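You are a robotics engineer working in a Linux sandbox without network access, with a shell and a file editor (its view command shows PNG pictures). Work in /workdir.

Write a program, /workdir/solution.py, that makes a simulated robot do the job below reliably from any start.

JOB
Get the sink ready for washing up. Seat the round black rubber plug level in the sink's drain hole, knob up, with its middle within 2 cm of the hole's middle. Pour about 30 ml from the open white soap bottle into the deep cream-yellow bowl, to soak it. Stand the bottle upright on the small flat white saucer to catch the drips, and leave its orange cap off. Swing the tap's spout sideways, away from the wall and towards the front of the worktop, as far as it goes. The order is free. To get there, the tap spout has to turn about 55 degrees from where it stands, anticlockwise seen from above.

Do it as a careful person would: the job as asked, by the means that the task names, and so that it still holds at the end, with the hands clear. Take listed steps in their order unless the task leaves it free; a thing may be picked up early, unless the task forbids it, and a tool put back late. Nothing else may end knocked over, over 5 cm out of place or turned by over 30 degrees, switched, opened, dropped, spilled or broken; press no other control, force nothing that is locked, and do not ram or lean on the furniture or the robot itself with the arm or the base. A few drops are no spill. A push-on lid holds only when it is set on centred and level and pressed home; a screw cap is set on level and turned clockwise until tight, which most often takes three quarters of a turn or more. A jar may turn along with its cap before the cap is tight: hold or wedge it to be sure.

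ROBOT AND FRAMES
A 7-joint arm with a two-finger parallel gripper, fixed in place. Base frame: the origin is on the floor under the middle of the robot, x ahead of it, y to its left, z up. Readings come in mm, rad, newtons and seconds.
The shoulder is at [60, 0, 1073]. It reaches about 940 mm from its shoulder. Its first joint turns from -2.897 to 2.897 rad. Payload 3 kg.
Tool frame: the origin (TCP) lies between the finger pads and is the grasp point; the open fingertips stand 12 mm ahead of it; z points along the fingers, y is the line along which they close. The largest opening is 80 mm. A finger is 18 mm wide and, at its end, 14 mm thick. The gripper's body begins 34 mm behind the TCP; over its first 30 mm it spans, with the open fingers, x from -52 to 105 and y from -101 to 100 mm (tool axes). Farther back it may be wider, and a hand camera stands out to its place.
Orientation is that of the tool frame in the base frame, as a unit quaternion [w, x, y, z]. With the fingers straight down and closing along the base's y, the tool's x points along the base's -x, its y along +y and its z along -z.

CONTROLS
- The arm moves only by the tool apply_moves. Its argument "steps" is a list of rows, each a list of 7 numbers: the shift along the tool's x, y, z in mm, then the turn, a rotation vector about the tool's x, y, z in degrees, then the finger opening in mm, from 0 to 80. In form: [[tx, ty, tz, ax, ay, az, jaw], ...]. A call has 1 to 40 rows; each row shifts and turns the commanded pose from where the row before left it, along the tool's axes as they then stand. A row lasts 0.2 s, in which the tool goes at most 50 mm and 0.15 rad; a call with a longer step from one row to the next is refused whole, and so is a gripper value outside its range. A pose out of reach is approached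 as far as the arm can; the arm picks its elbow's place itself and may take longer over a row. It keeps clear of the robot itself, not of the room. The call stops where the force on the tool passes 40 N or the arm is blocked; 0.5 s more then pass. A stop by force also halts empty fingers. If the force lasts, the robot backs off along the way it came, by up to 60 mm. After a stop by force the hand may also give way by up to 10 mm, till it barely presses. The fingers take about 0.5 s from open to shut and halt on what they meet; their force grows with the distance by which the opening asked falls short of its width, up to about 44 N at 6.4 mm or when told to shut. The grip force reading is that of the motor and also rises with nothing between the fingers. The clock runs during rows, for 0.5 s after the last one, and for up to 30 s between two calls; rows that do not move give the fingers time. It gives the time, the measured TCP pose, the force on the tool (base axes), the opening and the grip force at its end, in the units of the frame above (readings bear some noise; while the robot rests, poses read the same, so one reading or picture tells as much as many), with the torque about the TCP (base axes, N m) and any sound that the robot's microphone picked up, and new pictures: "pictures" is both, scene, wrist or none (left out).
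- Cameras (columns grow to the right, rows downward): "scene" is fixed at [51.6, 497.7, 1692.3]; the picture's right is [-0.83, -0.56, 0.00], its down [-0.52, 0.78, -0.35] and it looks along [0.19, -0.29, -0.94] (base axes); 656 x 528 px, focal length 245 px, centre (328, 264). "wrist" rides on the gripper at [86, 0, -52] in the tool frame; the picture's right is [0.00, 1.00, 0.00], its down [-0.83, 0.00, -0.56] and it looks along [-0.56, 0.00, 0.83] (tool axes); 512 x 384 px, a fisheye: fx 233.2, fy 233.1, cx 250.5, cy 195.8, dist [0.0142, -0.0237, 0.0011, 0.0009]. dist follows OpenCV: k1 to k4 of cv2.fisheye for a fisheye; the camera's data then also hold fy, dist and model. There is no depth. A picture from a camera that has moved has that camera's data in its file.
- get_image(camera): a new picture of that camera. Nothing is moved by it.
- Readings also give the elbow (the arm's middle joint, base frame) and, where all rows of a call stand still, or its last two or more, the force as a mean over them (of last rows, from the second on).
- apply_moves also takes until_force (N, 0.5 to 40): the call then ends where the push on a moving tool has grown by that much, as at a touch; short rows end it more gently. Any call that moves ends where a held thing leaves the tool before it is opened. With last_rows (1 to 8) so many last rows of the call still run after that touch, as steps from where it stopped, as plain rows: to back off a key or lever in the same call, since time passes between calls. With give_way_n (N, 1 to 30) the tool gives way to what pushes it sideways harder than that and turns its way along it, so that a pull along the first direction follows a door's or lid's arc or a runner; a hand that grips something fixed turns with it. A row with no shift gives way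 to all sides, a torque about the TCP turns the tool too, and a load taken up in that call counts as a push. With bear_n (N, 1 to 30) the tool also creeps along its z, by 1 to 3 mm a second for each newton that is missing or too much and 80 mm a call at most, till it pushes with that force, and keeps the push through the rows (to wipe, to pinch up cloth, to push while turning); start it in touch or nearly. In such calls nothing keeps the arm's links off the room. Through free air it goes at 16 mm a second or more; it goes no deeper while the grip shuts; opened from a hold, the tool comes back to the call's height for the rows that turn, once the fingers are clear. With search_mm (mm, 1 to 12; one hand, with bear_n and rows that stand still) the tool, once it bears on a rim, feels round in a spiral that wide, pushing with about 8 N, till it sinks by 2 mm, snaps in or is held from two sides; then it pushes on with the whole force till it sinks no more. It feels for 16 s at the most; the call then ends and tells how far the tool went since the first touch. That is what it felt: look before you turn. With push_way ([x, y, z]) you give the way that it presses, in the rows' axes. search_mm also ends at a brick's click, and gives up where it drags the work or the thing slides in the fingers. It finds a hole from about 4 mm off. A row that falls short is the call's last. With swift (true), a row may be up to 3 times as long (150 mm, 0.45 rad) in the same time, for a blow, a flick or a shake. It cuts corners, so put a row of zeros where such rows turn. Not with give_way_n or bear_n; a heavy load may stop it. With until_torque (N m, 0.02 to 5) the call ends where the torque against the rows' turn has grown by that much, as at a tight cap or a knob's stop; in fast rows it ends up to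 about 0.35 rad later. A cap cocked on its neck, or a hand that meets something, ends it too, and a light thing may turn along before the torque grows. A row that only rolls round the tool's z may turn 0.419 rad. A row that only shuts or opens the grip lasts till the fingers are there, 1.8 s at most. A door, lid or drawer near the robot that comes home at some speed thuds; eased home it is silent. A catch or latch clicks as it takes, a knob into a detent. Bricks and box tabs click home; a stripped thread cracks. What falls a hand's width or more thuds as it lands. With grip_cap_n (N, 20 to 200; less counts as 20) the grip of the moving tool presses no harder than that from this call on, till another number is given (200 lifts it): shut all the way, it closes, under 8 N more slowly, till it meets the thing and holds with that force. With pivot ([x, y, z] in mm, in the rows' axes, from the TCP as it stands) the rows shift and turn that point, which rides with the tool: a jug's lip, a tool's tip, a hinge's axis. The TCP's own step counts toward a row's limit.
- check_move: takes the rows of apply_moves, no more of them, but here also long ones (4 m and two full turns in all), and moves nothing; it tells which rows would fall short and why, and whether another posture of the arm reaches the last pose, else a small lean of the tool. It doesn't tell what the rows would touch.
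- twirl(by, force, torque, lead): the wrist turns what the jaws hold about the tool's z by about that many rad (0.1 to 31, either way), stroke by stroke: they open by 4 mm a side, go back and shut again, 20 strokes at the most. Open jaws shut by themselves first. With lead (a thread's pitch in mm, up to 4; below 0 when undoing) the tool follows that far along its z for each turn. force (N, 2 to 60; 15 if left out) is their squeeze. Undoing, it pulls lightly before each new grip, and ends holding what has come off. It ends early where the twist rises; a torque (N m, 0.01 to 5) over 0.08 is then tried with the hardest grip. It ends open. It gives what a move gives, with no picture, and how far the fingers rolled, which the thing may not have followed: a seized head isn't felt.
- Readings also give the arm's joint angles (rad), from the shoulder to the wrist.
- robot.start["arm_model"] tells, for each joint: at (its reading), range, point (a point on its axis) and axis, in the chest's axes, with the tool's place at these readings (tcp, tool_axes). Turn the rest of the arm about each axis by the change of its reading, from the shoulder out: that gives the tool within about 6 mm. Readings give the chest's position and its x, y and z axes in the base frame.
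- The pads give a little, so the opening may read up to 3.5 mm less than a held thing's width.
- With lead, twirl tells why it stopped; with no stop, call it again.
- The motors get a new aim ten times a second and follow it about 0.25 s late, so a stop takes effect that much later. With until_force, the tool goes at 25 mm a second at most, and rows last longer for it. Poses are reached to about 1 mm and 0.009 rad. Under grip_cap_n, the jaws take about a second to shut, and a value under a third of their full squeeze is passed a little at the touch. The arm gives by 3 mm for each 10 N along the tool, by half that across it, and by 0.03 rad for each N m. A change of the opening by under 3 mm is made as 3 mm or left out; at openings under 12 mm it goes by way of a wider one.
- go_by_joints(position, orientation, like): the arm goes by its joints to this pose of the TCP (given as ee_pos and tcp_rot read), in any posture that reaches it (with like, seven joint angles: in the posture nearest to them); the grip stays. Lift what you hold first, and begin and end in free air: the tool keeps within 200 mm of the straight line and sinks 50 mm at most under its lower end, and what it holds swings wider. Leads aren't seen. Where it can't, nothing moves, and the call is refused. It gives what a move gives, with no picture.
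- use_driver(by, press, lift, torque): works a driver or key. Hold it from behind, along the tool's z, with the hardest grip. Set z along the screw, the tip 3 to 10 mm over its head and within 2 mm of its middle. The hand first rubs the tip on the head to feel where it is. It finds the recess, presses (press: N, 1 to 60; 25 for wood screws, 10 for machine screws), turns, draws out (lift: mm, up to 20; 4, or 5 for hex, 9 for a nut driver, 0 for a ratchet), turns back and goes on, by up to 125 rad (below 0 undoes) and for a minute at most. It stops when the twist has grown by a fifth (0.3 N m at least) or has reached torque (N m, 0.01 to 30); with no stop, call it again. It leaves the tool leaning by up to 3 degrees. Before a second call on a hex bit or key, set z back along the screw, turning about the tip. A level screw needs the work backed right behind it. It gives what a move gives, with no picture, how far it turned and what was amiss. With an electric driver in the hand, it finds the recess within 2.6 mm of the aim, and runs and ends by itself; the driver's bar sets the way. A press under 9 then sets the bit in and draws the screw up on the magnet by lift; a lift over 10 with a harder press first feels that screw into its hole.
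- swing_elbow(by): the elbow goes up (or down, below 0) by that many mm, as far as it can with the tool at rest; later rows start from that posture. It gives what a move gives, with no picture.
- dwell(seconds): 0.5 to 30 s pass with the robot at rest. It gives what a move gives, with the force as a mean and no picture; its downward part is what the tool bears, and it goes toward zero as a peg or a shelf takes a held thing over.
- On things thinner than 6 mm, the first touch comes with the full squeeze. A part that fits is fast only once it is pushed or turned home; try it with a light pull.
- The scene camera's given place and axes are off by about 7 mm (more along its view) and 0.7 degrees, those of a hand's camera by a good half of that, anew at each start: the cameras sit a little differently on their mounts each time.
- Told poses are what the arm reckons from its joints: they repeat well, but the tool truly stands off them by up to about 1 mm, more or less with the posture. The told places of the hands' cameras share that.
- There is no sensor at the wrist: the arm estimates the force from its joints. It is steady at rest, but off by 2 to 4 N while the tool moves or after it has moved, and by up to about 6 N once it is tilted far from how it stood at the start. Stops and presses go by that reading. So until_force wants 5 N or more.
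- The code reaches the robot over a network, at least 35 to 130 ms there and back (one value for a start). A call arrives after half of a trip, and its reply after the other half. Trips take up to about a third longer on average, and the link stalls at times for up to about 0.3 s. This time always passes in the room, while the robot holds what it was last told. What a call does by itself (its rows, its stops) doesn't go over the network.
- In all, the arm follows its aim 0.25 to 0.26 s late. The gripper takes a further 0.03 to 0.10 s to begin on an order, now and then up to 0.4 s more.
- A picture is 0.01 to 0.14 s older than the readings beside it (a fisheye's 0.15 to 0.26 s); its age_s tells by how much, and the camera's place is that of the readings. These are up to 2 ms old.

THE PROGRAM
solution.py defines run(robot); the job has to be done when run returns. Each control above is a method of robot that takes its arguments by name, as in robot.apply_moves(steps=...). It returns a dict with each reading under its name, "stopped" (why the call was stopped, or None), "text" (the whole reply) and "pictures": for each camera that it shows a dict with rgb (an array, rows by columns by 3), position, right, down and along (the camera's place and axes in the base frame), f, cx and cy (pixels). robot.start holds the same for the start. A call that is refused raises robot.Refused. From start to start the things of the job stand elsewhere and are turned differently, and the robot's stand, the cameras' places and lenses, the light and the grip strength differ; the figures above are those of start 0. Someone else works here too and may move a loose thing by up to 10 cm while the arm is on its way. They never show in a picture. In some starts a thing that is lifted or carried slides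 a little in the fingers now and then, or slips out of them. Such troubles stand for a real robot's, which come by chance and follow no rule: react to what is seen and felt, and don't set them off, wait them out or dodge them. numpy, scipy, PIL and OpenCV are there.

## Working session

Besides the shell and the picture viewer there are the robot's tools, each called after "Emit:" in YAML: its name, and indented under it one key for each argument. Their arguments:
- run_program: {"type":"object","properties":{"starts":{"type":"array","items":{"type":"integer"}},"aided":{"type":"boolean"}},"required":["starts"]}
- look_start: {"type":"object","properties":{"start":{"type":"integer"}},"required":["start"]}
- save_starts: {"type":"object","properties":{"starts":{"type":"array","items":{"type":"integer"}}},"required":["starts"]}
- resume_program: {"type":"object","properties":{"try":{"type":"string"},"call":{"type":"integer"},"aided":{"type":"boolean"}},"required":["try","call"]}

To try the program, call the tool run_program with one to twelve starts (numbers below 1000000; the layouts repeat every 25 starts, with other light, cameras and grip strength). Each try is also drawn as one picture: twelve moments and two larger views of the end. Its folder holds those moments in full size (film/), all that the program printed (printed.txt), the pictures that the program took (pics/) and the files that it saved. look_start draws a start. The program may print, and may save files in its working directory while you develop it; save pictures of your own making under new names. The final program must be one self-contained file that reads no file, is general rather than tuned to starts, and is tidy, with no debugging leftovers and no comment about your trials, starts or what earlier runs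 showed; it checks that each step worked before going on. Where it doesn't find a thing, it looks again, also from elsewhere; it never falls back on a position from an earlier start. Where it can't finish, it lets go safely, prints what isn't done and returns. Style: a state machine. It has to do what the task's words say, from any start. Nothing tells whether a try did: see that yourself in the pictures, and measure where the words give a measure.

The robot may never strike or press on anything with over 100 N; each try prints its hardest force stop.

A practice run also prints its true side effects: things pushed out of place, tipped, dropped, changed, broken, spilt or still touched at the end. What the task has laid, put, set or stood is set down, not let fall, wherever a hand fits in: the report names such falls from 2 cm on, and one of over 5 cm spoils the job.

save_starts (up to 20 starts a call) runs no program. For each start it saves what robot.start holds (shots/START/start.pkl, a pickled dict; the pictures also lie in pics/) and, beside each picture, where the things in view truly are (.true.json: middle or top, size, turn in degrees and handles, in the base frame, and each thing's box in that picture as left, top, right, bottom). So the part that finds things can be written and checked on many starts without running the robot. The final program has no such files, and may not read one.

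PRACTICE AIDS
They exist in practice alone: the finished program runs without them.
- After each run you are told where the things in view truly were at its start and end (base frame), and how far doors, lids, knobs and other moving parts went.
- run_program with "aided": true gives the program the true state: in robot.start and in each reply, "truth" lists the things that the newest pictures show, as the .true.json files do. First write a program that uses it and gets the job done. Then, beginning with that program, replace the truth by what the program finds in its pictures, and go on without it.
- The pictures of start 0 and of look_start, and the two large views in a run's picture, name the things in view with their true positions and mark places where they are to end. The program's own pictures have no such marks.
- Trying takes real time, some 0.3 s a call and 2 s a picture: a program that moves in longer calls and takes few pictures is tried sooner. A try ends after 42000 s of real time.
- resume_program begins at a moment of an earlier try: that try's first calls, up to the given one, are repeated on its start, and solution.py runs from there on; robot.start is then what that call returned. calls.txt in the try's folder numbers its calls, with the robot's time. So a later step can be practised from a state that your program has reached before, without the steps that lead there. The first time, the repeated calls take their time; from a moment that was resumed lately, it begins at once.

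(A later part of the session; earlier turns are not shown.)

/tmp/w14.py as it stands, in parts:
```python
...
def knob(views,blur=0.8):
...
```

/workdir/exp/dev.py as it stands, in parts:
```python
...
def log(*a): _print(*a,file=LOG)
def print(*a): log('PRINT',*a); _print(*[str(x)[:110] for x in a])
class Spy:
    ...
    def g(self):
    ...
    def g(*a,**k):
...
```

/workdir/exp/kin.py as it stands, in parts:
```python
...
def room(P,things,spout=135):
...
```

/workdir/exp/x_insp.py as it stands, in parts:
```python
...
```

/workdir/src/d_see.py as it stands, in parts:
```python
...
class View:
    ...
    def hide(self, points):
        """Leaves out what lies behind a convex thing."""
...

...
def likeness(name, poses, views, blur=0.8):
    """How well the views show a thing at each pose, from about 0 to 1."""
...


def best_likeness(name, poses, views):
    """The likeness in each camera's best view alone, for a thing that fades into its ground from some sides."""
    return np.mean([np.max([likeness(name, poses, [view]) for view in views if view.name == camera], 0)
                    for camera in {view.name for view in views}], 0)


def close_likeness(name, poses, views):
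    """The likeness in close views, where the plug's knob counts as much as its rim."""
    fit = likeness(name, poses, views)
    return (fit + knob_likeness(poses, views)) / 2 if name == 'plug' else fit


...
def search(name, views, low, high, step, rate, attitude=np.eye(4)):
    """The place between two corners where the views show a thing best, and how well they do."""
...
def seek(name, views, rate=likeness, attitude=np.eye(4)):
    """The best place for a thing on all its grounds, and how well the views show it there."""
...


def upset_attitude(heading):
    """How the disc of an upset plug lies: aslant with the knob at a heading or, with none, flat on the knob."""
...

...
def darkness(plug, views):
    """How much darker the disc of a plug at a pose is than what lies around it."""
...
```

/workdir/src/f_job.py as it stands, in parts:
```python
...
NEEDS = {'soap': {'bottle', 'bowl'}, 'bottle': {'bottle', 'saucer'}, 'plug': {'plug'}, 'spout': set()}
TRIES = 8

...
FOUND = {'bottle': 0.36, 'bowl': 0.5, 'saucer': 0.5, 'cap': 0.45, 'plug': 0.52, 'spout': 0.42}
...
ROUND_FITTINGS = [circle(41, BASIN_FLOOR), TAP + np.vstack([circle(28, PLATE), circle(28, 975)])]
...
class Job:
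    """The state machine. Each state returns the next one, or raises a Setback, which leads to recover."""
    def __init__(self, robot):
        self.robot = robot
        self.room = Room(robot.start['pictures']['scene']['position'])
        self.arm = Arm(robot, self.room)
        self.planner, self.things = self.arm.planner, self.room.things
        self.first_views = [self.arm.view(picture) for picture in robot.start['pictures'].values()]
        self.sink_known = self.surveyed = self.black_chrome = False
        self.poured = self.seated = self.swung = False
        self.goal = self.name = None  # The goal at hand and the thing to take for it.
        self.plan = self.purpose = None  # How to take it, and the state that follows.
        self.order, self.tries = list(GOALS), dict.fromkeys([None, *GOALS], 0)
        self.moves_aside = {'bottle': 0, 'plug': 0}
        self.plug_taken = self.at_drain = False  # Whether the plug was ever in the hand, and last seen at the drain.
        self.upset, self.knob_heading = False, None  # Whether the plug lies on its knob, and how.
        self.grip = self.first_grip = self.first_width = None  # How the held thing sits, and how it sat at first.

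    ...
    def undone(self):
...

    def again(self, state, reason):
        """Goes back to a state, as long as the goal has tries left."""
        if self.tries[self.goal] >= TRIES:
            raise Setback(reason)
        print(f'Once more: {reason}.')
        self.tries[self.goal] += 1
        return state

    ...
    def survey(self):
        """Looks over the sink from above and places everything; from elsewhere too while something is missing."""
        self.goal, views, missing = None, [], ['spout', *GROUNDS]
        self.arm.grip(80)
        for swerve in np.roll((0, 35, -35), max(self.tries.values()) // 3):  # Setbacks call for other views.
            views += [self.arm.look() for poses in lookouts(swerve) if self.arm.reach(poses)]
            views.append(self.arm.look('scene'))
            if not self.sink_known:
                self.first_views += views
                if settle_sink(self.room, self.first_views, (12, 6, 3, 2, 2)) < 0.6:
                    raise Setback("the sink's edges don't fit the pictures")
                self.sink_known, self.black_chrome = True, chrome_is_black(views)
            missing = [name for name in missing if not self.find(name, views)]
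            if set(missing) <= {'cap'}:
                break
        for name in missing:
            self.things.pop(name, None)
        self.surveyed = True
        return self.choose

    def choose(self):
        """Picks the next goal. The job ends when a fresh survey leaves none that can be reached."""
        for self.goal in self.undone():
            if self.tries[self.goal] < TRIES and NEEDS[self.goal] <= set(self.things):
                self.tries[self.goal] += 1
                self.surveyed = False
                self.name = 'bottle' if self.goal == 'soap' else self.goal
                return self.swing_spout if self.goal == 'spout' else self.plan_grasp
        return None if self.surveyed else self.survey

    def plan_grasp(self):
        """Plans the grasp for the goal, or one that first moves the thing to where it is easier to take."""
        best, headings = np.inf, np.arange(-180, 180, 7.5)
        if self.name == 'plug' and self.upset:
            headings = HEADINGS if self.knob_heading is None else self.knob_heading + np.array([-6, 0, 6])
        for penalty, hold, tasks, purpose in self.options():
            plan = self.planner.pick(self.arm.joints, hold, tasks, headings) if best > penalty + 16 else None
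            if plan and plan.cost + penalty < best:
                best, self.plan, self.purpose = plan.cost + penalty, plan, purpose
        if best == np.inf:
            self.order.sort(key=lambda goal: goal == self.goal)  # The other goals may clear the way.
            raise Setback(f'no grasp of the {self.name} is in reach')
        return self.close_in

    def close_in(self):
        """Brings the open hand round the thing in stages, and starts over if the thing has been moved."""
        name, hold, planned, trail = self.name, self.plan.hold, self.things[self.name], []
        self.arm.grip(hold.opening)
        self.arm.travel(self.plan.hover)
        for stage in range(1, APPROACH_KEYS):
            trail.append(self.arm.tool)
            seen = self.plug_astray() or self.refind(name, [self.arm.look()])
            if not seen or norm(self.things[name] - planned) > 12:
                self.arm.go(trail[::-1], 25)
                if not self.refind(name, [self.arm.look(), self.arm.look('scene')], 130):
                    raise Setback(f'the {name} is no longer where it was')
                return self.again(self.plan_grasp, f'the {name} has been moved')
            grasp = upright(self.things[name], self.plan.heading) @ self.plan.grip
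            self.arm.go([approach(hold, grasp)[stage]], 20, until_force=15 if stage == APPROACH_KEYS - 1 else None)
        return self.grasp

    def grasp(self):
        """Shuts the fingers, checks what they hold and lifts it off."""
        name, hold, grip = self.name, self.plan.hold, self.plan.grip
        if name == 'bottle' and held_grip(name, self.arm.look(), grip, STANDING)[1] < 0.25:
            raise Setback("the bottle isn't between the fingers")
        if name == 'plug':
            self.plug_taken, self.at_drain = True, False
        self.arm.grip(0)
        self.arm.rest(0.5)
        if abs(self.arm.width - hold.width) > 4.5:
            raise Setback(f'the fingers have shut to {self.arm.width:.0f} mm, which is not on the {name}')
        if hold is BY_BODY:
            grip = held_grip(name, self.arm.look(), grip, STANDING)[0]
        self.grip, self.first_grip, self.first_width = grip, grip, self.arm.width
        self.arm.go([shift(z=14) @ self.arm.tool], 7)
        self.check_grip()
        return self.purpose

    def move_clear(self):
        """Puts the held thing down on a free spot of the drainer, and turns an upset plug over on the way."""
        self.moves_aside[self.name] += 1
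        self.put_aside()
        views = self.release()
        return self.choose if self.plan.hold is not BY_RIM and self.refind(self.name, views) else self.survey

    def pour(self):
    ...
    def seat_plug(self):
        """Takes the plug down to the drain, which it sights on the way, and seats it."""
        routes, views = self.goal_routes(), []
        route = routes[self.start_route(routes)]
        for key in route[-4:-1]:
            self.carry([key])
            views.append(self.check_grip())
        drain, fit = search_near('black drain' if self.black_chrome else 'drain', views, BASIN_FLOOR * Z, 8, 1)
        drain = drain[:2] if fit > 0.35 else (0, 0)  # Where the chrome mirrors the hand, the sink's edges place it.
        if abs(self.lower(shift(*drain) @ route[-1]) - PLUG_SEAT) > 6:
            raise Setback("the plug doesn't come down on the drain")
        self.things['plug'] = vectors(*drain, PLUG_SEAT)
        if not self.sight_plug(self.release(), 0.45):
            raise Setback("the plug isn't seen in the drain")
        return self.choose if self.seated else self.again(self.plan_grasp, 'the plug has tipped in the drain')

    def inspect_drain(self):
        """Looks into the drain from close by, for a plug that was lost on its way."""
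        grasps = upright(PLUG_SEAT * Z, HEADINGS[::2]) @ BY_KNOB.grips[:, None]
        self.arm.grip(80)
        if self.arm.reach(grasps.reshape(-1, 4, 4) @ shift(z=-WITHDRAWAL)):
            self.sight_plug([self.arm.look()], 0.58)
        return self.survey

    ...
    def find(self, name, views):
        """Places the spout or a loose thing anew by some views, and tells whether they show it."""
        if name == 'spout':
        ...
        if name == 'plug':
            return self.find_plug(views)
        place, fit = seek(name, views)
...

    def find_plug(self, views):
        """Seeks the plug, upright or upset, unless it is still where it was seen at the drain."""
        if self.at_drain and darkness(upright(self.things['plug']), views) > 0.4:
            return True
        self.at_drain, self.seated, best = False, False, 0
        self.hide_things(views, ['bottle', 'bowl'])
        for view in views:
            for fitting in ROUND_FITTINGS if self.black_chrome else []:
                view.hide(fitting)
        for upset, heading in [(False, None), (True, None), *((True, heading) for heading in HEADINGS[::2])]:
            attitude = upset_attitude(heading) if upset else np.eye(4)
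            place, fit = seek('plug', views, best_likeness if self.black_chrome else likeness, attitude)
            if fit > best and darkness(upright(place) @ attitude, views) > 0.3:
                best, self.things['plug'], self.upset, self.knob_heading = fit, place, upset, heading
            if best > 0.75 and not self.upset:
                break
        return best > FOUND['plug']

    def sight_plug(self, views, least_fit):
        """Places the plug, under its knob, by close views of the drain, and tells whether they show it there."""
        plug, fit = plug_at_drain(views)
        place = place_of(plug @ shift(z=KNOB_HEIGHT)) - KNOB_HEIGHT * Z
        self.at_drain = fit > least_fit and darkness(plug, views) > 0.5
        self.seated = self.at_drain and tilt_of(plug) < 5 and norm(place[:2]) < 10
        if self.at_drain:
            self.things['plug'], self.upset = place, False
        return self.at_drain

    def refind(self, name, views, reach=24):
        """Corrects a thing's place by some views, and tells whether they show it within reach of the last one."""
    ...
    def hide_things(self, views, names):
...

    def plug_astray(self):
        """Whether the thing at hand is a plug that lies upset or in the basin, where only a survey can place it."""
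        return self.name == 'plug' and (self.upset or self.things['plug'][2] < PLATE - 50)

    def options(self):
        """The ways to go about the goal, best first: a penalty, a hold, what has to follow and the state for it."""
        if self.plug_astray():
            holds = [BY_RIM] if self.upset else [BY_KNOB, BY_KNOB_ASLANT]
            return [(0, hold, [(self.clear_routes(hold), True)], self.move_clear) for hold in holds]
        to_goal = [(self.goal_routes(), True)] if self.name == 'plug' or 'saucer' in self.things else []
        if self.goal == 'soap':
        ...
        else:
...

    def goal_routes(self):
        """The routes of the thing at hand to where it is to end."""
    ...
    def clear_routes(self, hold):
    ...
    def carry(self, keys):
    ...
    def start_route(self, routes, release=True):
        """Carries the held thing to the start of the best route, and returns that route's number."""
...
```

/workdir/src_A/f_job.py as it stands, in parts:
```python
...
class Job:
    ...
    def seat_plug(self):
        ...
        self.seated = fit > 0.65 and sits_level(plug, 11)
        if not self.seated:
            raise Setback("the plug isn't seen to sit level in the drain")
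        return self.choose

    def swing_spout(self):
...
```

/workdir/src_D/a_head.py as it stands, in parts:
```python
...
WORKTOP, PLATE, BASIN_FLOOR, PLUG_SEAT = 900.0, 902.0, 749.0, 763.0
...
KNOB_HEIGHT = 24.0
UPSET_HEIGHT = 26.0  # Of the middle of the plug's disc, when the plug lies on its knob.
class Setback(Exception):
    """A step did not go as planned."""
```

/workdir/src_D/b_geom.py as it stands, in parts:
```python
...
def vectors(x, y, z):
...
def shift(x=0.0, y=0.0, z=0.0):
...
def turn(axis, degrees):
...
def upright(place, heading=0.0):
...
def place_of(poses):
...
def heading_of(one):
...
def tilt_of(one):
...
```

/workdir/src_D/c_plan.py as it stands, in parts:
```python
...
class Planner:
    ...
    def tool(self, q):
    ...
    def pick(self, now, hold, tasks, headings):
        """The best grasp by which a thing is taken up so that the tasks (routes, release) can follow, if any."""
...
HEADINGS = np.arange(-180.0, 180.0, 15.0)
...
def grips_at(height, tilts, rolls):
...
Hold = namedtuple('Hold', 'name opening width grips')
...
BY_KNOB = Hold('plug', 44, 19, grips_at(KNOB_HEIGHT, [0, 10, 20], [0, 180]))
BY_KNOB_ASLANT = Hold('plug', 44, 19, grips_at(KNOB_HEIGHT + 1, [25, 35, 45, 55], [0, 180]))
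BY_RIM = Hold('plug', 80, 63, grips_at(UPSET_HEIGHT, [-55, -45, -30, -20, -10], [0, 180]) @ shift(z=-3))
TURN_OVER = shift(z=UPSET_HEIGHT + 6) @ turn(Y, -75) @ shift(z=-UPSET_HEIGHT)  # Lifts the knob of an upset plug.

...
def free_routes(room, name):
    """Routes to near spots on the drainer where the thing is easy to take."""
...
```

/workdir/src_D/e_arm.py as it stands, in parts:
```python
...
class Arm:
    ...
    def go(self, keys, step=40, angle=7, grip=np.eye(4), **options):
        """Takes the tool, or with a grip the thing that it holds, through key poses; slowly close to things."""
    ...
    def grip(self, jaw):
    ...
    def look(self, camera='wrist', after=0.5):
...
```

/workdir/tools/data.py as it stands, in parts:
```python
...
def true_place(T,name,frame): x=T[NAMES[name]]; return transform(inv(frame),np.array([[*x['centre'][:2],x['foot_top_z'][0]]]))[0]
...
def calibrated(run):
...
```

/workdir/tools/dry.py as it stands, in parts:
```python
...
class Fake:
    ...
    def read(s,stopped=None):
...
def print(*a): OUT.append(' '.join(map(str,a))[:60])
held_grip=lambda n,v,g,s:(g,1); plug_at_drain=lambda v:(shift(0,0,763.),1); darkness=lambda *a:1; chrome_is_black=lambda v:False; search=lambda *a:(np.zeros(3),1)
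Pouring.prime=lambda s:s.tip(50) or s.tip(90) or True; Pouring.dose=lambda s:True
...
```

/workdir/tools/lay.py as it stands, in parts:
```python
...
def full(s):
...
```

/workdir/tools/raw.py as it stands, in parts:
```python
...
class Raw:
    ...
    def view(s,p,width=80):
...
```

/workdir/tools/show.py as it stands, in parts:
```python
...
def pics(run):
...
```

View /workdir/view/a.png

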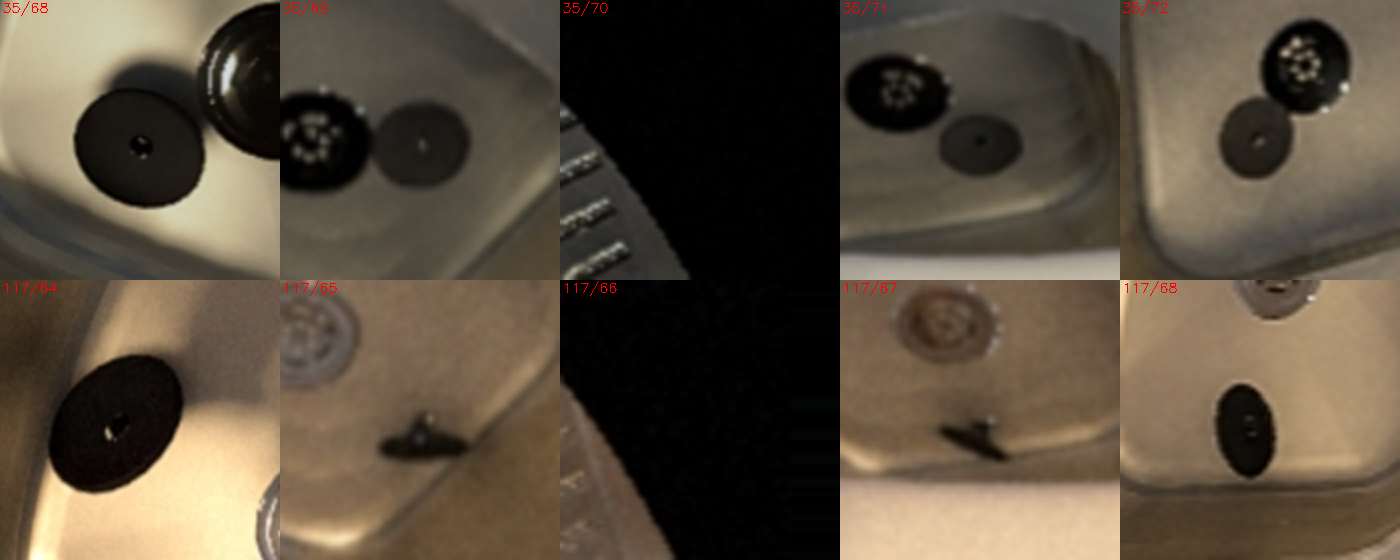

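```bash
cd /workdir && export OMP_NUM_THREADS=1 OPENBLAS_NUM_THREADS=1 && cat > /tmp/v.py <<'P'
exec(open('/workdir/tools/raw.py').read()); exec(open('/workdir/src/f_job.py').read())
for run,ks in (('037_start35',(-1,-2,-3)),('037_start117',(-1,-2)),('036_start102',(1,))):
  R=calibrated(run)
  for kk in ks:
    k=[i for i,p in enumerate(R.pics) if p['tag']=='inspect_drain'][kk]; T=R.pics[k+4]['T']; t=true_place(T,'plug',R.room.frame)
    V=[R.view(p) for p in R.pics[k+1:k+5]]
    if '117' not in run:
        for v in V: v.hide(ROUND_FITTINGS[0])
    print(run,t,T['sink plug'].get('tilt'))
    for rate in (likeness,best_likeness):
        o=[]
        for up,h in [(False, None), (True, None), *((True, h) for h in HEADINGS[::2])]:
            p,f=search('plug',V,(-130,-140,749),(140,140,749),3.,rate,upset_attitude(h) if up else np.eye(4)); o.append((f,up,h,p))
        print('   ',rate.__name__,'upright %.2f flat %.2f'%(o[0][0],o[1][0]),'aslant %.2f'%max(o[2:],key=lambda x:x[0])[0],max(o,key=lambda x:x[0])[1:])
P
python /tmp/v.py > /tmp/a.txt &
cat > tools/t_basin.py <<'P'
exec(open('/workdir/tools/lay.py').read())
rng=np.random.default_rng(1); ABOVE=Hold('plug',80,63,grips_at(UPSET_HEIGHT,[0,12,24],[0,180])@shift(z=-3)); N=[]
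for k in range(30):
    R=full(k%25); R.room.spout=190; P=R.planner; q=np.array(R.start['joint angles']); R.room.things['bottle']=R.room.things['saucer']+8*Z
    p=R.room.things['plug']=vectors(*rng.uniform(-105,105,2),749); h=rng.uniform(-180,180); fr=free_routes(R.room,'plug')[::5]
    def c(hold,routes,hs): g=P.pick(q,hold,[(routes,True)],hs); return g.cost if g else np.inf
    n=h+np.array([-6,0,6]); w=h+np.arange(-30,31,10); A=np.arange(-180,180,7.5)
    N.append([c(BY_RIM,fr@TURN_OVER,n),c(BY_RIM,fr@TURN_OVER,w),c(ABOVE,fr,n),c(ABOVE,fr,w),c(BY_RIM,fr@TURN_OVER,HEADINGS),min(c(BY_KNOB,fr,A),c(BY_KNOB_ASLANT,fr,A))])
N=np.array(N)<90
print('rim narrow',N[:,0].mean(),'wide',N[:,:2].any(1).mean(),'+above narrow',N[:,[0,2]].any(1).mean(),'all',N[:,:4].any(1).mean(),'flat',N[:,4].mean(),'upright',N[:,5].mean())
P
timeout 550 python tools/t_basin.py; wait; cat /tmp/a.txt
```

```text
rim narrow 0.23333333333333334 wide 0.43333333333333335 +above narrow 0.4666666666666667 all 0.7666666666666667 flat 0.9 upright 0.9333333333333333
037_start35 [-51.9  48.9 749. ] 180
    likeness upright 0.81 flat 0.84 aslant 0.80 (True, None, array([-51.6,  47.5, 749. ]))
    best_likeness upright 0.77 flat 0.78 aslant 0.76 (True, None, array([-51.6,  47.5, 749. ]))
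037_start35 [-51.9  48.9 749. ] 180
    likeness upright 0.80 flat 0.84 aslant 0.81 (True, None, array([-51.5,  47. , 749. ]))
    best_likeness upright 0.77 flat 0.78 aslant 0.76 (True, None, array([-51.5,  47.3, 749. ]))
037_start35 [ 44.9  79.3 749. ] 0
    likeness upright 0.83 flat 0.74 aslant 0.75 (False, None, array([ 43.9,  79. , 749. ]))
    best_likeness upright 0.82 flat 0.76 aslant 0.75 (False, None, array([ 43.9,  79.2, 749. ]))
037_start117 [  6.2 111.3 730. ] 143
    likeness upright 0.60 flat 0.56 aslant 0.78 (True, np.float64(-150.0), array([  9.7, 113.6, 749. ]))
    best_likeness upright 0.66 flat 0.60 aslant 0.78 (True, np.float64(-150.0), array([  9.7, 113.6, 749. ]))
037_start117 [  6.2 111.3 730. ] 143
    likeness upright 0.59 flat 0.54 aslant 0.78 (True, np.float64(-150.0), array([  9.8, 113.6, 749. ]))
    best_likeness upright 0.65 flat 0.57 aslant 0.78 (True, np.float64(-150.0), array([  9.8, 113.6, 749. ]))
036_start102 [  3.5 -47.7 749. ] 0
    likeness upright 0.68 flat 0.69 aslant 0.67 (True, None, array([ -2.8, -50.7, 749. ]))
    best_likeness upright 0.71 flat 0.64 aslant 0.71 (False, None, array([  4.2, -47.3, 749. ]))
```

```bash
cd /workdir && export OMP_NUM_THREADS=1 OPENBLAS_NUM_THREADS=1 && python - <<'P'
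p='src/c_plan.py'; s=open(p).read()
s=s.replace("""[-55, -45, -30, -20, -10], [0, 180]) @ shift(z=-3))
""","""[-55, -45, -30, -20, -10, 0], [0, 180]) @ shift(z=-3))
BY_RIM_BACKHAND = Hold('plug', 80, 63, grips_at(UPSET_HEIGHT, [0, 12, 24], [0, 180]) @ shift(z=-3))
""")
open(p,'w').write(s)
p='src/f_job.py'; s=open(p).read()
s=s.replace("TRIES = 8","TRIES = 10")
a=s.index("        best, headings = np.inf, np.arange(-180, 180, 7.5)"); b=s.index("    def close_in")
s=s[:a]+'''        best = np.inf
        for headings in self.grasp_headings():
            for penalty, hold, tasks, purpose in self.options():
                plan = self.planner.pick(self.arm.joints, hold, tasks, headings) if best > penalty + 16 else None
                if plan and plan.cost + penalty < best:
                    best, self.plan, self.purpose = plan.cost + penalty, plan, purpose
            if best < np.inf:
                return self.close_in
        self.order.sort(key=lambda goal: goal == self.goal)  # The other goals may clear the way.
        raise Setback(f'no grasp of the {self.name} is in reach')

'''+s[b:]
s=s.replace("""    def options(self):""",'''    def grasp_headings(self):
        """Sets of headings to try in turn. A plug that lies aslant is best taken square to its knob."""
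        if self.name == 'plug' and self.upset and self.knob_heading is not None:
            return [self.knob_heading + np.array([-skew, 0, skew]) for skew in (6, 18, 30)]
        return [np.arange(-180, 180, 7.5)]

    def options(self):''')
s=s.replace("""            holds = [BY_RIM] if self.upset else [BY_KNOB, BY_KNOB_ASLANT]
            return [(0, hold, [(self.clear_routes(hold), True)], self.move_clear) for hold in holds]
""","""            holds = [(0, BY_RIM), (50, BY_RIM_BACKHAND)] if self.upset else [(0, BY_KNOB), (0, BY_KNOB_ASLANT)]
            return [(penalty, hold, [(self.clear_routes(hold), True)], self.move_clear) for penalty, hold in holds]
""")
s=s.replace("""        return self.choose if self.plan.hold is not BY_RIM and self.refind(self.name, views) else self.survey
""","""        return self.choose if not self.plug_astray() and self.refind(self.name, views) else self.survey
""")
s=s.replace("""        self.plug_taken = self.at_drain = False""","""        self.basin_views = []  # Close views for the next survey.
        self.plug_taken = self.at_drain = False""")
s=s.replace("""            self.sight_plug([self.arm.look()], 0.58)
""","""            self.basin_views = [self.arm.look()]
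            self.sight_plug(self.basin_views, 0.58)
""")
s=s.replace("""        self.surveyed = True
        return self.choose""","""        self.surveyed, self.basin_views = True, []
        return self.choose""")
s=s.replace("return self.find_plug(views)","return self.find_plug(views + self.basin_views)")
a=s.index("    def find_plug"); b=s.index("    def sight_plug")
s=s[:a]+'''    def find_plug(self, views):
        """Seeks the plug, upright or upset. Once seen at the drain, it has to show clearly to count as elsewhere."""
        self.hide_things(views, ['bottle', 'bowl'])
        for view in views:
            for fitting in ROUND_FITTINGS if self.black_chrome else []:
                view.hide(fitting)
        best, off_drain = (0.75, 60) if self.at_drain else (0, 0)
        for upset, heading in [(False, None), (True, None), *((True, heading) for heading in HEADINGS[::2])]:
            attitude = upset_attitude(heading) if upset else np.eye(4)
            place, fit = seek('plug', views, best_likeness if self.black_chrome else likeness, attitude)
            if fit > best and norm(place[:2]) > off_drain and darkness(upright(place) @ attitude, views) > 0.3:
                best, self.things['plug'], self.upset, self.knob_heading = fit, place, upset, heading
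                self.at_drain = self.seated = False
            if self.at_drain or (best > 0.75 and not self.plug_taken):
                break
        return best > FOUND['plug']

'''+s[b:]
open(p,'w').write(s)
P
sed -i 's/R.pics\[k+1:k+5\]/R.pics[k:k+5]/' /tmp/v.py; python /tmp/v.py; grep -n "def upset_attitude" -A5 src/d_see.py
```

```text
037_start35 [-51.9  48.9 749. ] 180
    likeness upright 0.63 flat 0.87 aslant 0.63 (True, None, array([-51.,  47., 749.]))
    best_likeness upright 0.77 flat 0.80 aslant 0.77 (True, None, array([-51. ,  47.1, 749. ]))
037_start35 [-51.9  48.9 749. ] 180
    likeness upright 0.63 flat 0.87 aslant 0.63 (True, None, array([-50.9,  46.9, 749. ]))
    best_likeness upright 0.78 flat 0.79 aslant 0.77 (True, None, array([-51.,  47., 749.]))
037_start35 [ 44.9  79.3 749. ] 0
    likeness upright 0.86 flat 0.60 aslant 0.67 (False, None, array([ 45. ,  77.3, 749. ]))
    best_likeness upright 0.82 flat 0.76 aslant 0.75 (False, None, array([ 44.9,  77.6, 749. ]))
037_start117 [  6.2 111.3 730. ] 143
    likeness upright 0.51 flat 0.46 aslant 0.75 (True, np.float64(-150.0), array([ 11. , 113.3, 749. ]))
    best_likeness upright 0.71 flat 0.60 aslant 0.77 (True, np.float64(-150.0), array([ 11.3, 113.3, 749. ]))
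037_start117 [  6.2 111.3 730. ] 143
    likeness upright 0.53 flat 0.46 aslant 0.64 (True, np.float64(-150.0), array([ 11. , 114.4, 749. ]))
    best_likeness upright 0.69 flat 0.57 aslant 0.77 (True, np.float64(-150.0), array([ 10.1, 114. , 749. ]))
036_start102 [  3.5 -47.7 749. ] 0
    likeness upright 0.72 flat 0.51 aslant 0.54 (False, None, array([  6.6, -47.5, 749. ]))
    best_likeness upright 0.73 flat 0.64 aslant 0.71 (False, None, array([  6.5, -47.6, 749. ]))
273:def upset_attitude(heading):
274-    """How the disc of an upset plug lies: aslant with the knob at a heading or, with none, flat on the knob."""
275-    slant = np.eye(4) if heading is None else turn(Z, heading) @ turn(Y, -45)
276-    return shift(z=UPSET_HEIGHT) @ slant @ shift(z=-3.5)
277-
278-
```

```bash
cd /workdir && export OMP_NUM_THREADS=1 OPENBLAS_NUM_THREADS=1 && python - <<'P'
p='src/d_see.py'; s=open(p).read()
a=s.index("def best_likeness"); b=s.index("def close_likeness")
s=s[:a]+'''def best_likeness(name, poses, views):
    """The likeness in all views or in each camera's best, for a thing that fades into its ground from some sides."""
    bests = [np.max([likeness(name, poses, [view]) for view in views if view.name == camera], 0)
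             for camera in {view.name for view in views}]
    return np.maximum(likeness(name, poses, views), np.mean(bests, 0))


'''+s[b:]
open(p,'w').write(s)
p='src/f_job.py'; s=open(p).read()
a=s.index("        best = np.inf\n        for headings"); b=s.index("    def close_in")
s=s[:a]+'''        best = np.inf
        for penalty, hold, tasks, purpose in self.options():
            for more, headings in self.grasp_headings():
                plan = best > penalty + more + 16 and self.planner.pick(self.arm.joints, hold, tasks, headings)
                if plan and plan.cost + penalty + more < best:
                    best, self.plan, self.purpose = plan.cost + penalty + more, plan, purpose
        if best == np.inf:
            self.postpone(self.goal)
            raise Setback(f'no grasp of the {self.name} is in reach')
        return self.close_in

'''+s[b:]
a=s.index("    def grasp_headings"); b=s.index("    def options")
s=s[:a]+'''    def grasp_headings(self):
        """The headings to take the thing from, in sets with a penalty. A plug that leans is best taken squarely."""
        any_way = np.arange(-180, 180, 7.5)
        if self.name != 'plug' or self.plug_heading is None:
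            return [(0, any_way)]
        return [(skew, self.plug_heading + np.array([-skew, 0, skew])) for skew in (6, 18, 30)] + [(100, any_way)]

'''+s[b:]
s=s.replace("knob_heading","plug_heading")
s=s.replace("# Whether the plug lies on its knob, and how.","# Whether the plug lies on its knob, and along which line it leans.")
s=s.replace("""            self.things['plug'], self.upset = place, False
        return self.at_drain""","""            self.things['plug'], self.upset = place, False
            self.plug_heading = None if level else heading_of(plug) + 180
        return self.at_drain""")
s=s.replace("""        place = place_of(plug @ shift(z=KNOB_HEIGHT)) - KNOB_HEIGHT * Z
        self.at_drain""","""        place, level = place_of(plug @ shift(z=KNOB_HEIGHT)) - KNOB_HEIGHT * Z, tilt_of(plug) < 5
        self.at_drain""").replace("self.at_drain and tilt_of(plug) < 5 and","self.at_drain and level and")
s=s.replace('''    def again(self, state, reason):''','''    def postpone(self, goal):
        """Puts a goal last, since the others may clear the way for it."""
        self.order.sort(key=lambda other: other == goal)

    def again(self, state, reason):''')
s=s.replace('''        for self.goal in self.undone():
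''','''        if self.plug_in_basin():
            self.postpone('plug')
        for self.goal in self.undone():
''')
s=s.replace('''    def plug_astray(self):''','''    def plug_in_basin(self):
        return 'plug' in self.things and self.things['plug'][2] < PLATE - 50

    def plug_astray(self):''').replace("(self.upset or self.things['plug'][2] < PLATE - 50)","(self.upset or self.plug_in_basin())")
s=s.replace("""        return self.choose if self.seated else self.again(self.plan_grasp, 'the plug has tipped in the drain')
""","""        if not self.seated:
            print('The plug has tipped in the drain.')
        return self.choose
""")
s=s.replace("            self.plug_taken, self.at_drain = True, False\n","            self.plug_taken, self.at_drain, self.plug_heading = True, False, None\n")
open(p,'w').write(s)
P
cat > exp/x_drop.py <<'P'
DROPS=[1]
_seat=Job.seat_plug
def seat_plug(self):
    if not DROPS: return _seat(self)
    DROPS.pop(); rng=np.random.default_rng(int(abs(self.robot.start['pictures']['scene']['position'][0])*10))
    routes=self.goal_routes(); route=routes[self.start_route(routes)]
    self.carry([route[1]]); self.carry([shift(0,rng.uniform(-60,0))@route[1]])
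    self.arm.go([self.arm.tool@turn(Y,rng.uniform(10,25)*np.sign(self.plan.grip[1,1])*-1)]); log('DROP'); self.arm.grip(44); self.grip=None
    raise Setback('dropped')
Job.seat_plug=seat_plug
def before(job): job.order=['plug','spout']
P
tools/b.sh exp/dev.py exp/x_drop.py; awk 'length>120{print FILENAME": "FNR}' src/*; sed -i "s/plug_at_drain=lambda v:(shift(0,0,763.),1);/plug_at_drain=lambda v:(shift(0,0,763.),len(v)-1);/" tools/dry.py; (python tools/dry.py 5 10 0 basin > /tmp/a.txt &  python tools/dry.py 13 20 4 basin > /tmp/b.txt; wait); cat /tmp/a.txt /tmp/b.txt | cut -c1-230
```

```text
5 BODY 14 RIM 14 RIM 6 KNOB 16 | {'joints': (43, 'close_in'), 'rows': (7, 'move_clear')} far -179 t 230 cpu 38 | All done.
10 BODY 14 RIM 17 RIM 9 RIM 10 KNOB 14 | {'joints': (-60, 'survey'), 'rows': (-60, 'recover')} far -339 t 282 cpu 59 | move_clear: the arm fell short inspect_drain: no free way for the arm survey: no free way for the arm survey: n
0 BODY 14 RIM 13 RIM 10 KNOB 12 | {'joints': (50, 'close_in'), 'rows': (7, 'move_clear')} far -176 t 246 cpu 49 | All done.
13 NECK 19 BODY 14 RIM 8 RIM 7 KNOB 11 | {'rows': (19, 'seat_plug'), 'joints': (47, 'survey')} far -170 t 251 cpu 61 | All done.
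20 NECK 11 BODY 14 RIM 6 RIM 6 KNOB 19 | {'rows': (3, 'seat_plug'), 'joints': (54, 'close_in')} far -227 t 268 cpu 52 | All done.
4 NECK 16 BODY 14 RIM 9 RIM 6 KNOB 19 | {'rows': (15, 'close_in'), 'joints': (39, 'survey')} far -172 t 263 cpu 53 | All done.
```

Emit:
run_program:
  starts: [35,102,224,3,108,117,121,10]
  aided: true

```text
start 35: the program ran to its end; ended at 325 s after 178 calls; force stops 0; side effects: none; picture: runs/038_start35/film.png
truly, at the start (base frame, mm): sink plug middle [284.0, 414.0, 915.0], turned 125.0 degrees; kitchen sink bowl top [153.0, 679.0, 749.0], turned -135.0 degrees; dish soap bottle middle [542.0, 508.0, 996.0], turned 103.0 degrees; yellow cereal bowl middle [458.0, 317.0, 932.0], turned -63.0 degrees; saucer middle [591.0, 52.0, 912.0], turned -26.0 degrees; tap spout middle [324.0, 678.0, 1085.0], turned to 20.0 degrees (shut -10.0, open 75.0)
truly, at the end (base frame, mm): sink plug middle [153.0, 679.0, 777.0], turned 42.0 degrees; kitchen sink bowl top [153.0, 679.0, 749.0], turned -135.0 degrees; dish soap bottle middle [542.0, 508.0, 996.0], turned 103.0 degrees; yellow cereal bowl middle [458.0, 317.0, 932.0], turned -63.0 degrees; saucer middle [591.0, 52.0, 912.0], turned -26.0 degrees; tap spout middle [357.0, 615.0, 1085.0], turned to 75.0 degrees (shut -10.0, open 75.0); kitchen tap lever middle [395.0, 607.0, 1000.0], turned to -0.0 degrees (shut 0.0, open 28.0); lid middle [608.0, 424.0, 910.0], turned -135.0 degrees
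truly, parts that move: tap spout turns from -10 (shut) to 75 (open) degrees: 20 at the start, 19.5 to 75 on the way, 75 at the end; kitchen tap lever turns from 0 (shut) to 28 (open) degrees: -0 at the start, -0 to -0 on the way, -0 at the end; sink cupboard door turns from 0 (shut) to 95 (open) degrees: 0 at the start, 0 to 0 on the way, 0 at the end; kettle lid turns from 0 (shut) to 80 (open) degrees: -0 at the start, -0 to -0 on the way, -0 at the end
seat_plug: dropped
All done.

start 102: the program ran to its end; ended at 768 s after 302 calls; force stops 0; side effects: sink plug tipped; sink plug was dropped, not set down; picture: runs/038_start102/film.png
truly, at the start (base frame, mm): sink plug middle [432.0, 532.0, 915.0], turned 61.0 degrees; kitchen sink bowl top [223.0, 679.0, 749.0], turned -135.0 degrees; dish soap bottle middle [573.0, 521.0, 996.0], turned 51.0 degrees; yellow cereal bowl middle [431.0, 303.0, 932.0], turned 162.0 degrees; saucer middle [669.0, 33.0, 912.0], turned 152.0 degrees; tap spout middle [395.0, 678.0, 1085.0], turned to 20.0 degrees (shut -10.0, open 75.0)
truly, at the end (base frame, mm): sink plug middle [189.0, 526.0, 776.0], turned -137.0 degrees; kitchen sink bowl top [223.0, 679.0, 749.0], turned -135.0 degrees; dish soap bottle middle [573.0, 521.0, 996.0], turned 51.0 degrees; yellow cereal bowl middle [431.0, 303.0, 932.0], turned 162.0 degrees; saucer middle [669.0, 33.0, 912.0], turned 152.0 degrees; tap spout middle [427.0, 615.0, 1085.0], turned to 75.0 degrees (shut -10.0, open 75.0); kitchen tap lever middle [465.0, 607.0, 1000.0], turned to -0.0 degrees (shut 0.0, open 28.0); lid middle [679.0, 424.0, 910.0], turned -135.0 degrees
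truly, parts that move: tap spout turns from -10 (shut) to 75 (open) degrees: 20 at the start, 19.3 to 75 on the way, 75 at the end; kitchen tap lever turns from 0 (shut) to 28 (open) degrees: -0 at the start, -0 to -0 on the way, -0 at the end; kettle lid turns from 0 (shut) to 80 (open) degrees: -0 at the start, -0 to -0 on the way, -0 at the end
seat_plug: dropped
plan_grasp: no grasp of the plug is in reach
plan_grasp: no grasp of the plug is in reach
plan_grasp: no grasp of the plug is in reach
plan_grasp: no grasp of the plug is in reach
plan_grasp: no grasp of the plug is in reach
plan_grasp: no grasp of the plug is in reach
plan_grasp: no grasp of the plug is in reach
plan_grasp: no grasp of the plug is in reach
Not done: seating the plug

start 224: the program ran to its end; ended at 299 s after 166 calls; force stops 0; side effects: none; picture: runs/038_start224/film.png
truly, at the start (base frame, mm): sink plug middle [407.0, 307.0, 915.0], turned 176.0 degrees; kitchen sink bowl top [223.0, 608.0, 749.0], turned -135.0 degrees; dish soap bottle middle [585.0, 453.0, 996.0], turned -120.0 degrees; yellow cereal bowl middle [576.0, 274.0, 932.0], turned -124.0 degrees; saucer middle [733.0, -123.0, 912.0], turned 147.0 degrees; tap spout middle [395.0, 608.0, 1085.0], turned to 20.0 degrees (shut -10.0, open 75.0)
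truly, at the end (base frame, mm): sink plug middle [224.0, 608.0, 776.0], turned -164.0 degrees; kitchen sink bowl top [223.0, 608.0, 749.0], turned -135.0 degrees; dish soap bottle middle [585.0, 453.0, 996.0], turned -120.0 degrees; yellow cereal bowl middle [576.0, 274.0, 932.0], turned -124.0 degrees; saucer middle [733.0, -123.0, 912.0], turned 147.0 degrees; tap spout middle [427.0, 545.0, 1085.0], turned to 75.0 degrees (shut -10.0, open 75.0); kitchen tap lever middle [465.0, 537.0, 1000.0], turned to -0.0 degrees (shut 0.0, open 28.0); lid middle [679.0, 354.0, 910.0], turned -135.0 degrees
truly, parts that move: tap spout turns from -10 (shut) to 75 (open) degrees: 20 at the start, 19.4 to 75 on the way, 75 at the end; kitchen tap lever turns from 0 (shut) to 28 (open) degrees: -0 at the start, -0 to -0 on the way, -0 at the end; kettle lid turns from 0 (shut) to 80 (open) degrees: -0 at the start, -0 to -0 on the way, -0 at the end
seat_plug: dropped
All done.

start 3: the program ran to its end; ended at 385 s after 216 calls; force stops 0; side effects: none; picture: runs/038_start3/film.png
truly, at the start (base frame, mm): sink plug middle [559.0, -175.0, 915.0], turned -135.0 degrees; kitchen sink bowl top [638.0, 122.0, 749.0], turned -180.0 degrees; dish soap bottle middle [693.0, -360.0, 996.0], turned -51.0 degrees; yellow cereal bowl middle [550.0, -370.0, 932.0], turned 180.0 degrees; saucer middle [516.0, -793.0, 912.0], turned -122.0 degrees; tap spout middle [759.0, 1.0, 1085.0], turned to 20.0 degrees (shut -10.0, open 75.0)
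truly, at the end (base frame, mm): sink plug middle [638.0, 122.0, 777.0], turned -13.0 degrees; kitchen sink bowl top [638.0, 122.0, 749.0], turned -180.0 degrees; dish soap bottle middle [693.0, -360.0, 996.0], turned -51.0 degrees; yellow cereal bowl middle [550.0, -370.0, 932.0], turned 180.0 degrees; saucer middle [516.0, -793.0, 912.0], turned -122.0 degrees; tap spout middle [737.0, -67.0, 1085.0], turned to 75.0 degrees (shut -10.0, open 75.0); kitchen tap lever middle [758.0, -100.0, 1000.0], turned to -0.0 degrees (shut 0.0, open 28.0); lid middle [780.0, -380.0, 910.0], turned -180.0 degrees
truly, parts that move: tap spout turns from -10 (shut) to 75 (open) degrees: 20 at the start, 18.9 to 75 on the way, 75 at the end; kitchen tap lever turns from 0 (shut) to 28 (open) degrees: -0 at the start, -0 to -0 on the way, -0 at the end; kettle lid turns from 0 (shut) to 80 (open) degrees: -0 at the start, -0 to -0 on the way, -0 at the end
seat_plug: dropped
move_clear: stopped in row 14: the held thing left the tool; the commanded pose is now the measured one
All done.

start 108: the program ran to its end; ended at 908 s after 394 calls; force stops 0; side effects: sink plug tipped; picture: runs/038_start108/film.png
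truly, at the start (base frame, mm): sink plug middle [660.0, 424.0, 915.0], turned -76.0 degrees; kitchen sink bowl top [435.0, 537.0, 749.0], turned -135.0 degrees; dish soap bottle middle [759.0, 316.0, 996.0], turned -5.0 degrees; yellow cereal bowl middle [645.0, 231.0, 932.0], turned 48.0 degrees; saucer middle [831.0, -3.0, 912.0], turned 131.0 degrees; tap spout middle [607.0, 537.0, 1085.0], turned to 20.0 degrees (shut -10.0, open 75.0)
truly, at the end (base frame, mm): sink plug middle [439.0, 441.0, 766.0], turned -79.0 degrees; kitchen sink bowl top [435.0, 537.0, 749.0], turned -135.0 degrees; dish soap bottle middle [759.0, 316.0, 996.0], turned -5.0 degrees; yellow cereal bowl middle [645.0, 231.0, 932.0], turned 48.0 degrees; saucer middle [831.0, -3.0, 912.0], turned 131.0 degrees; tap spout middle [639.0, 474.0, 1085.0], turned to 75.0 degrees (shut -10.0, open 75.0); kitchen tap lever middle [677.0, 466.0, 1000.0], turned to -0.0 degrees (shut 0.0, open 28.0); lid middle [891.0, 283.0, 910.0], turned -135.0 degrees
truly, parts that move: tap spout turns from -10 (shut) to 75 (open) degrees: 20 at the start, 19.9 to 75 on the way, 75 at the end; kitchen tap lever turns from 0 (shut) to 28 (open) degrees: -0 at the start, -0 to -0 on the way, -0 at the end; kettle lid turns from 0 (shut) to 80 (open) degrees: -0 at the start, -0 to -0 on the way, -0 at the end
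seat_plug: dropped
grasp: the fingers have shut to 29 mm, which is not on the plug
grasp: the fingers have shut to 37 mm, which is not on the plug
grasp: the fingers have shut to 37 mm, which is not on the plug
grasp: the fingers have shut to 34 mm, which is not on the plug
grasp: the fingers have shut to 37 mm, which is not on the plug
grasp: the fingers have shut to 37 mm, which is not on the plug
grasp: the fingers have shut to 36 mm, which is not on the plug
close_in: the arm fell short
Not done: seating the plug

start 117: the program ran to its end; ended at 380 s after 218 calls; force stops 0; side effects: none; picture: runs/038_start117/film.png
truly, at the start (base frame, mm): sink plug middle [537.0, 161.0, 915.0], turned 173.0 degrees; kitchen sink bowl top [588.0, 472.0, 749.0], turned -180.0 degrees; dish soap bottle middle [662.0, 117.0, 996.0], turned 30.0 degrees; yellow cereal bowl middle [524.0, -6.0, 932.0], turned 96.0 degrees; saucer middle [517.0, -386.0, 912.0], turned -26.0 degrees; tap spout middle [709.0, 351.0, 1085.0], turned to 20.0 degrees (shut -10.0, open 75.0)
truly, at the end (base frame, mm): sink plug middle [587.0, 472.0, 776.0], turned -62.0 degrees; kitchen sink bowl top [588.0, 472.0, 749.0], turned -180.0 degrees; dish soap bottle middle [662.0, 117.0, 996.0], turned 30.0 degrees; yellow cereal bowl middle [524.0, -6.0, 932.0], turned 96.0 degrees; saucer middle [517.0, -386.0, 912.0], turned -26.0 degrees; tap spout middle [687.0, 283.0, 1085.0], turned to 75.0 degrees (shut -10.0, open 75.0); kitchen tap lever middle [708.0, 250.0, 1000.0], turned to -0.0 degrees (shut 0.0, open 28.0); lid middle [730.0, -30.0, 910.0], turned -180.0 degrees
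truly, parts that move: tap spout turns from -10 (shut) to 75 (open) degrees: 20 at the start, 20 to 75 on the way, 75 at the end; kitchen tap lever turns from 0 (shut) to 28 (open) degrees: -0 at the start, -0 to -0 on the way, -0 at the end; kettle lid turns from 0 (shut) to 80 (open) degrees: -0 at the start, -0 to -0 on the way, -0 at the end
Once more: the plug has been moved.
seat_plug: dropped
All done.

start 121: the program ran to its end; ended at 332 s after 189 calls; force stops 0; side effects: none; picture: runs/038_start121/film.png
truly, at the start (base frame, mm): sink plug middle [376.0, 280.0, 915.0], turned 129.0 degrees; kitchen sink bowl top [223.0, 608.0, 749.0], turned -135.0 degrees; dish soap bottle middle [584.0, 413.0, 996.0], turned 130.0 degrees; yellow cereal bowl middle [496.0, 154.0, 932.0], turned 139.0 degrees; saucer middle [762.0, -44.0, 912.0], turned 99.0 degrees; tap spout middle [395.0, 608.0, 1085.0], turned to 20.0 degrees (shut -10.0, open 75.0)
truly, at the end (base frame, mm): sink plug middle [223.0, 608.0, 777.0], turned -176.0 degrees; kitchen sink bowl top [223.0, 608.0, 749.0], turned -135.0 degrees; dish soap bottle middle [584.0, 413.0, 996.0], turned 130.0 degrees; yellow cereal bowl middle [496.0, 154.0, 932.0], turned 139.0 degrees; saucer middle [762.0, -44.0, 912.0], turned 99.0 degrees; tap spout middle [427.0, 545.0, 1085.0], turned to 75.0 degrees (shut -10.0, open 75.0); kitchen tap lever middle [465.0, 537.0, 1000.0], turned to -0.0 degrees (shut 0.0, open 28.0); lid middle [679.0, 354.0, 910.0], turned -135.0 degrees
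truly, parts that move: tap spout turns from -10 (shut) to 75 (open) degrees: 20 at the start, 19.5 to 75 on the way, 75 at the end; kitchen tap lever turns from 0 (shut) to 28 (open) degrees: -0 at the start, -0 to -0 on the way, -0 at the end
seat_plug: dropped
All done.

start 10: the program ran to its end; ended at 382 s after 208 calls; force stops 0; side effects: none; picture: runs/038_start10/film.png
truly, at the start (base frame, mm): sink plug middle [283.0, 414.0, 915.0], turned 125.0 degrees; kitchen sink bowl top [153.0, 679.0, 749.0], turned -135.0 degrees; dish soap bottle middle [542.0, 508.0, 996.0], turned 103.0 degrees; yellow cereal bowl middle [458.0, 317.0, 932.0], turned -62.0 degrees; saucer middle [591.0, 52.0, 912.0], turned -26.0 degrees; tap spout middle [324.0, 678.0, 1085.0], turned to 20.0 degrees (shut -10.0, open 75.0)
truly, at the end (base frame, mm): sink plug middle [152.0, 679.0, 777.0], turned 126.0 degrees; kitchen sink bowl top [153.0, 679.0, 749.0], turned -135.0 degrees; dish soap bottle middle [542.0, 508.0, 996.0], turned 103.0 degrees; yellow cereal bowl middle [458.0, 317.0, 932.0], turned -62.0 degrees; saucer middle [591.0, 52.0, 912.0], turned -26.0 degrees; tap spout middle [357.0, 615.0, 1085.0], turned to 75.0 degrees (shut -10.0, open 75.0); kitchen tap lever middle [395.0, 607.0, 1000.0], turned to -0.0 degrees (shut 0.0, open 28.0); lid middle [608.0, 424.0, 910.0], turned -135.0 degrees
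truly, parts that move: tap spout turns from -10 (shut) to 75 (open) degrees: 20 at the start, 18.6 to 75 on the way, 75 at the end; kitchen tap lever turns from 0 (shut) to 28 (open) degrees: -0 at the start, -0 to -0 on the way, -0 at the end; kettle lid turns from 0 (shut) to 80 (open) degrees: -0 at the start, -0 to -0 on the way, -0 at the end
seat_plug: dropped
All done.
```

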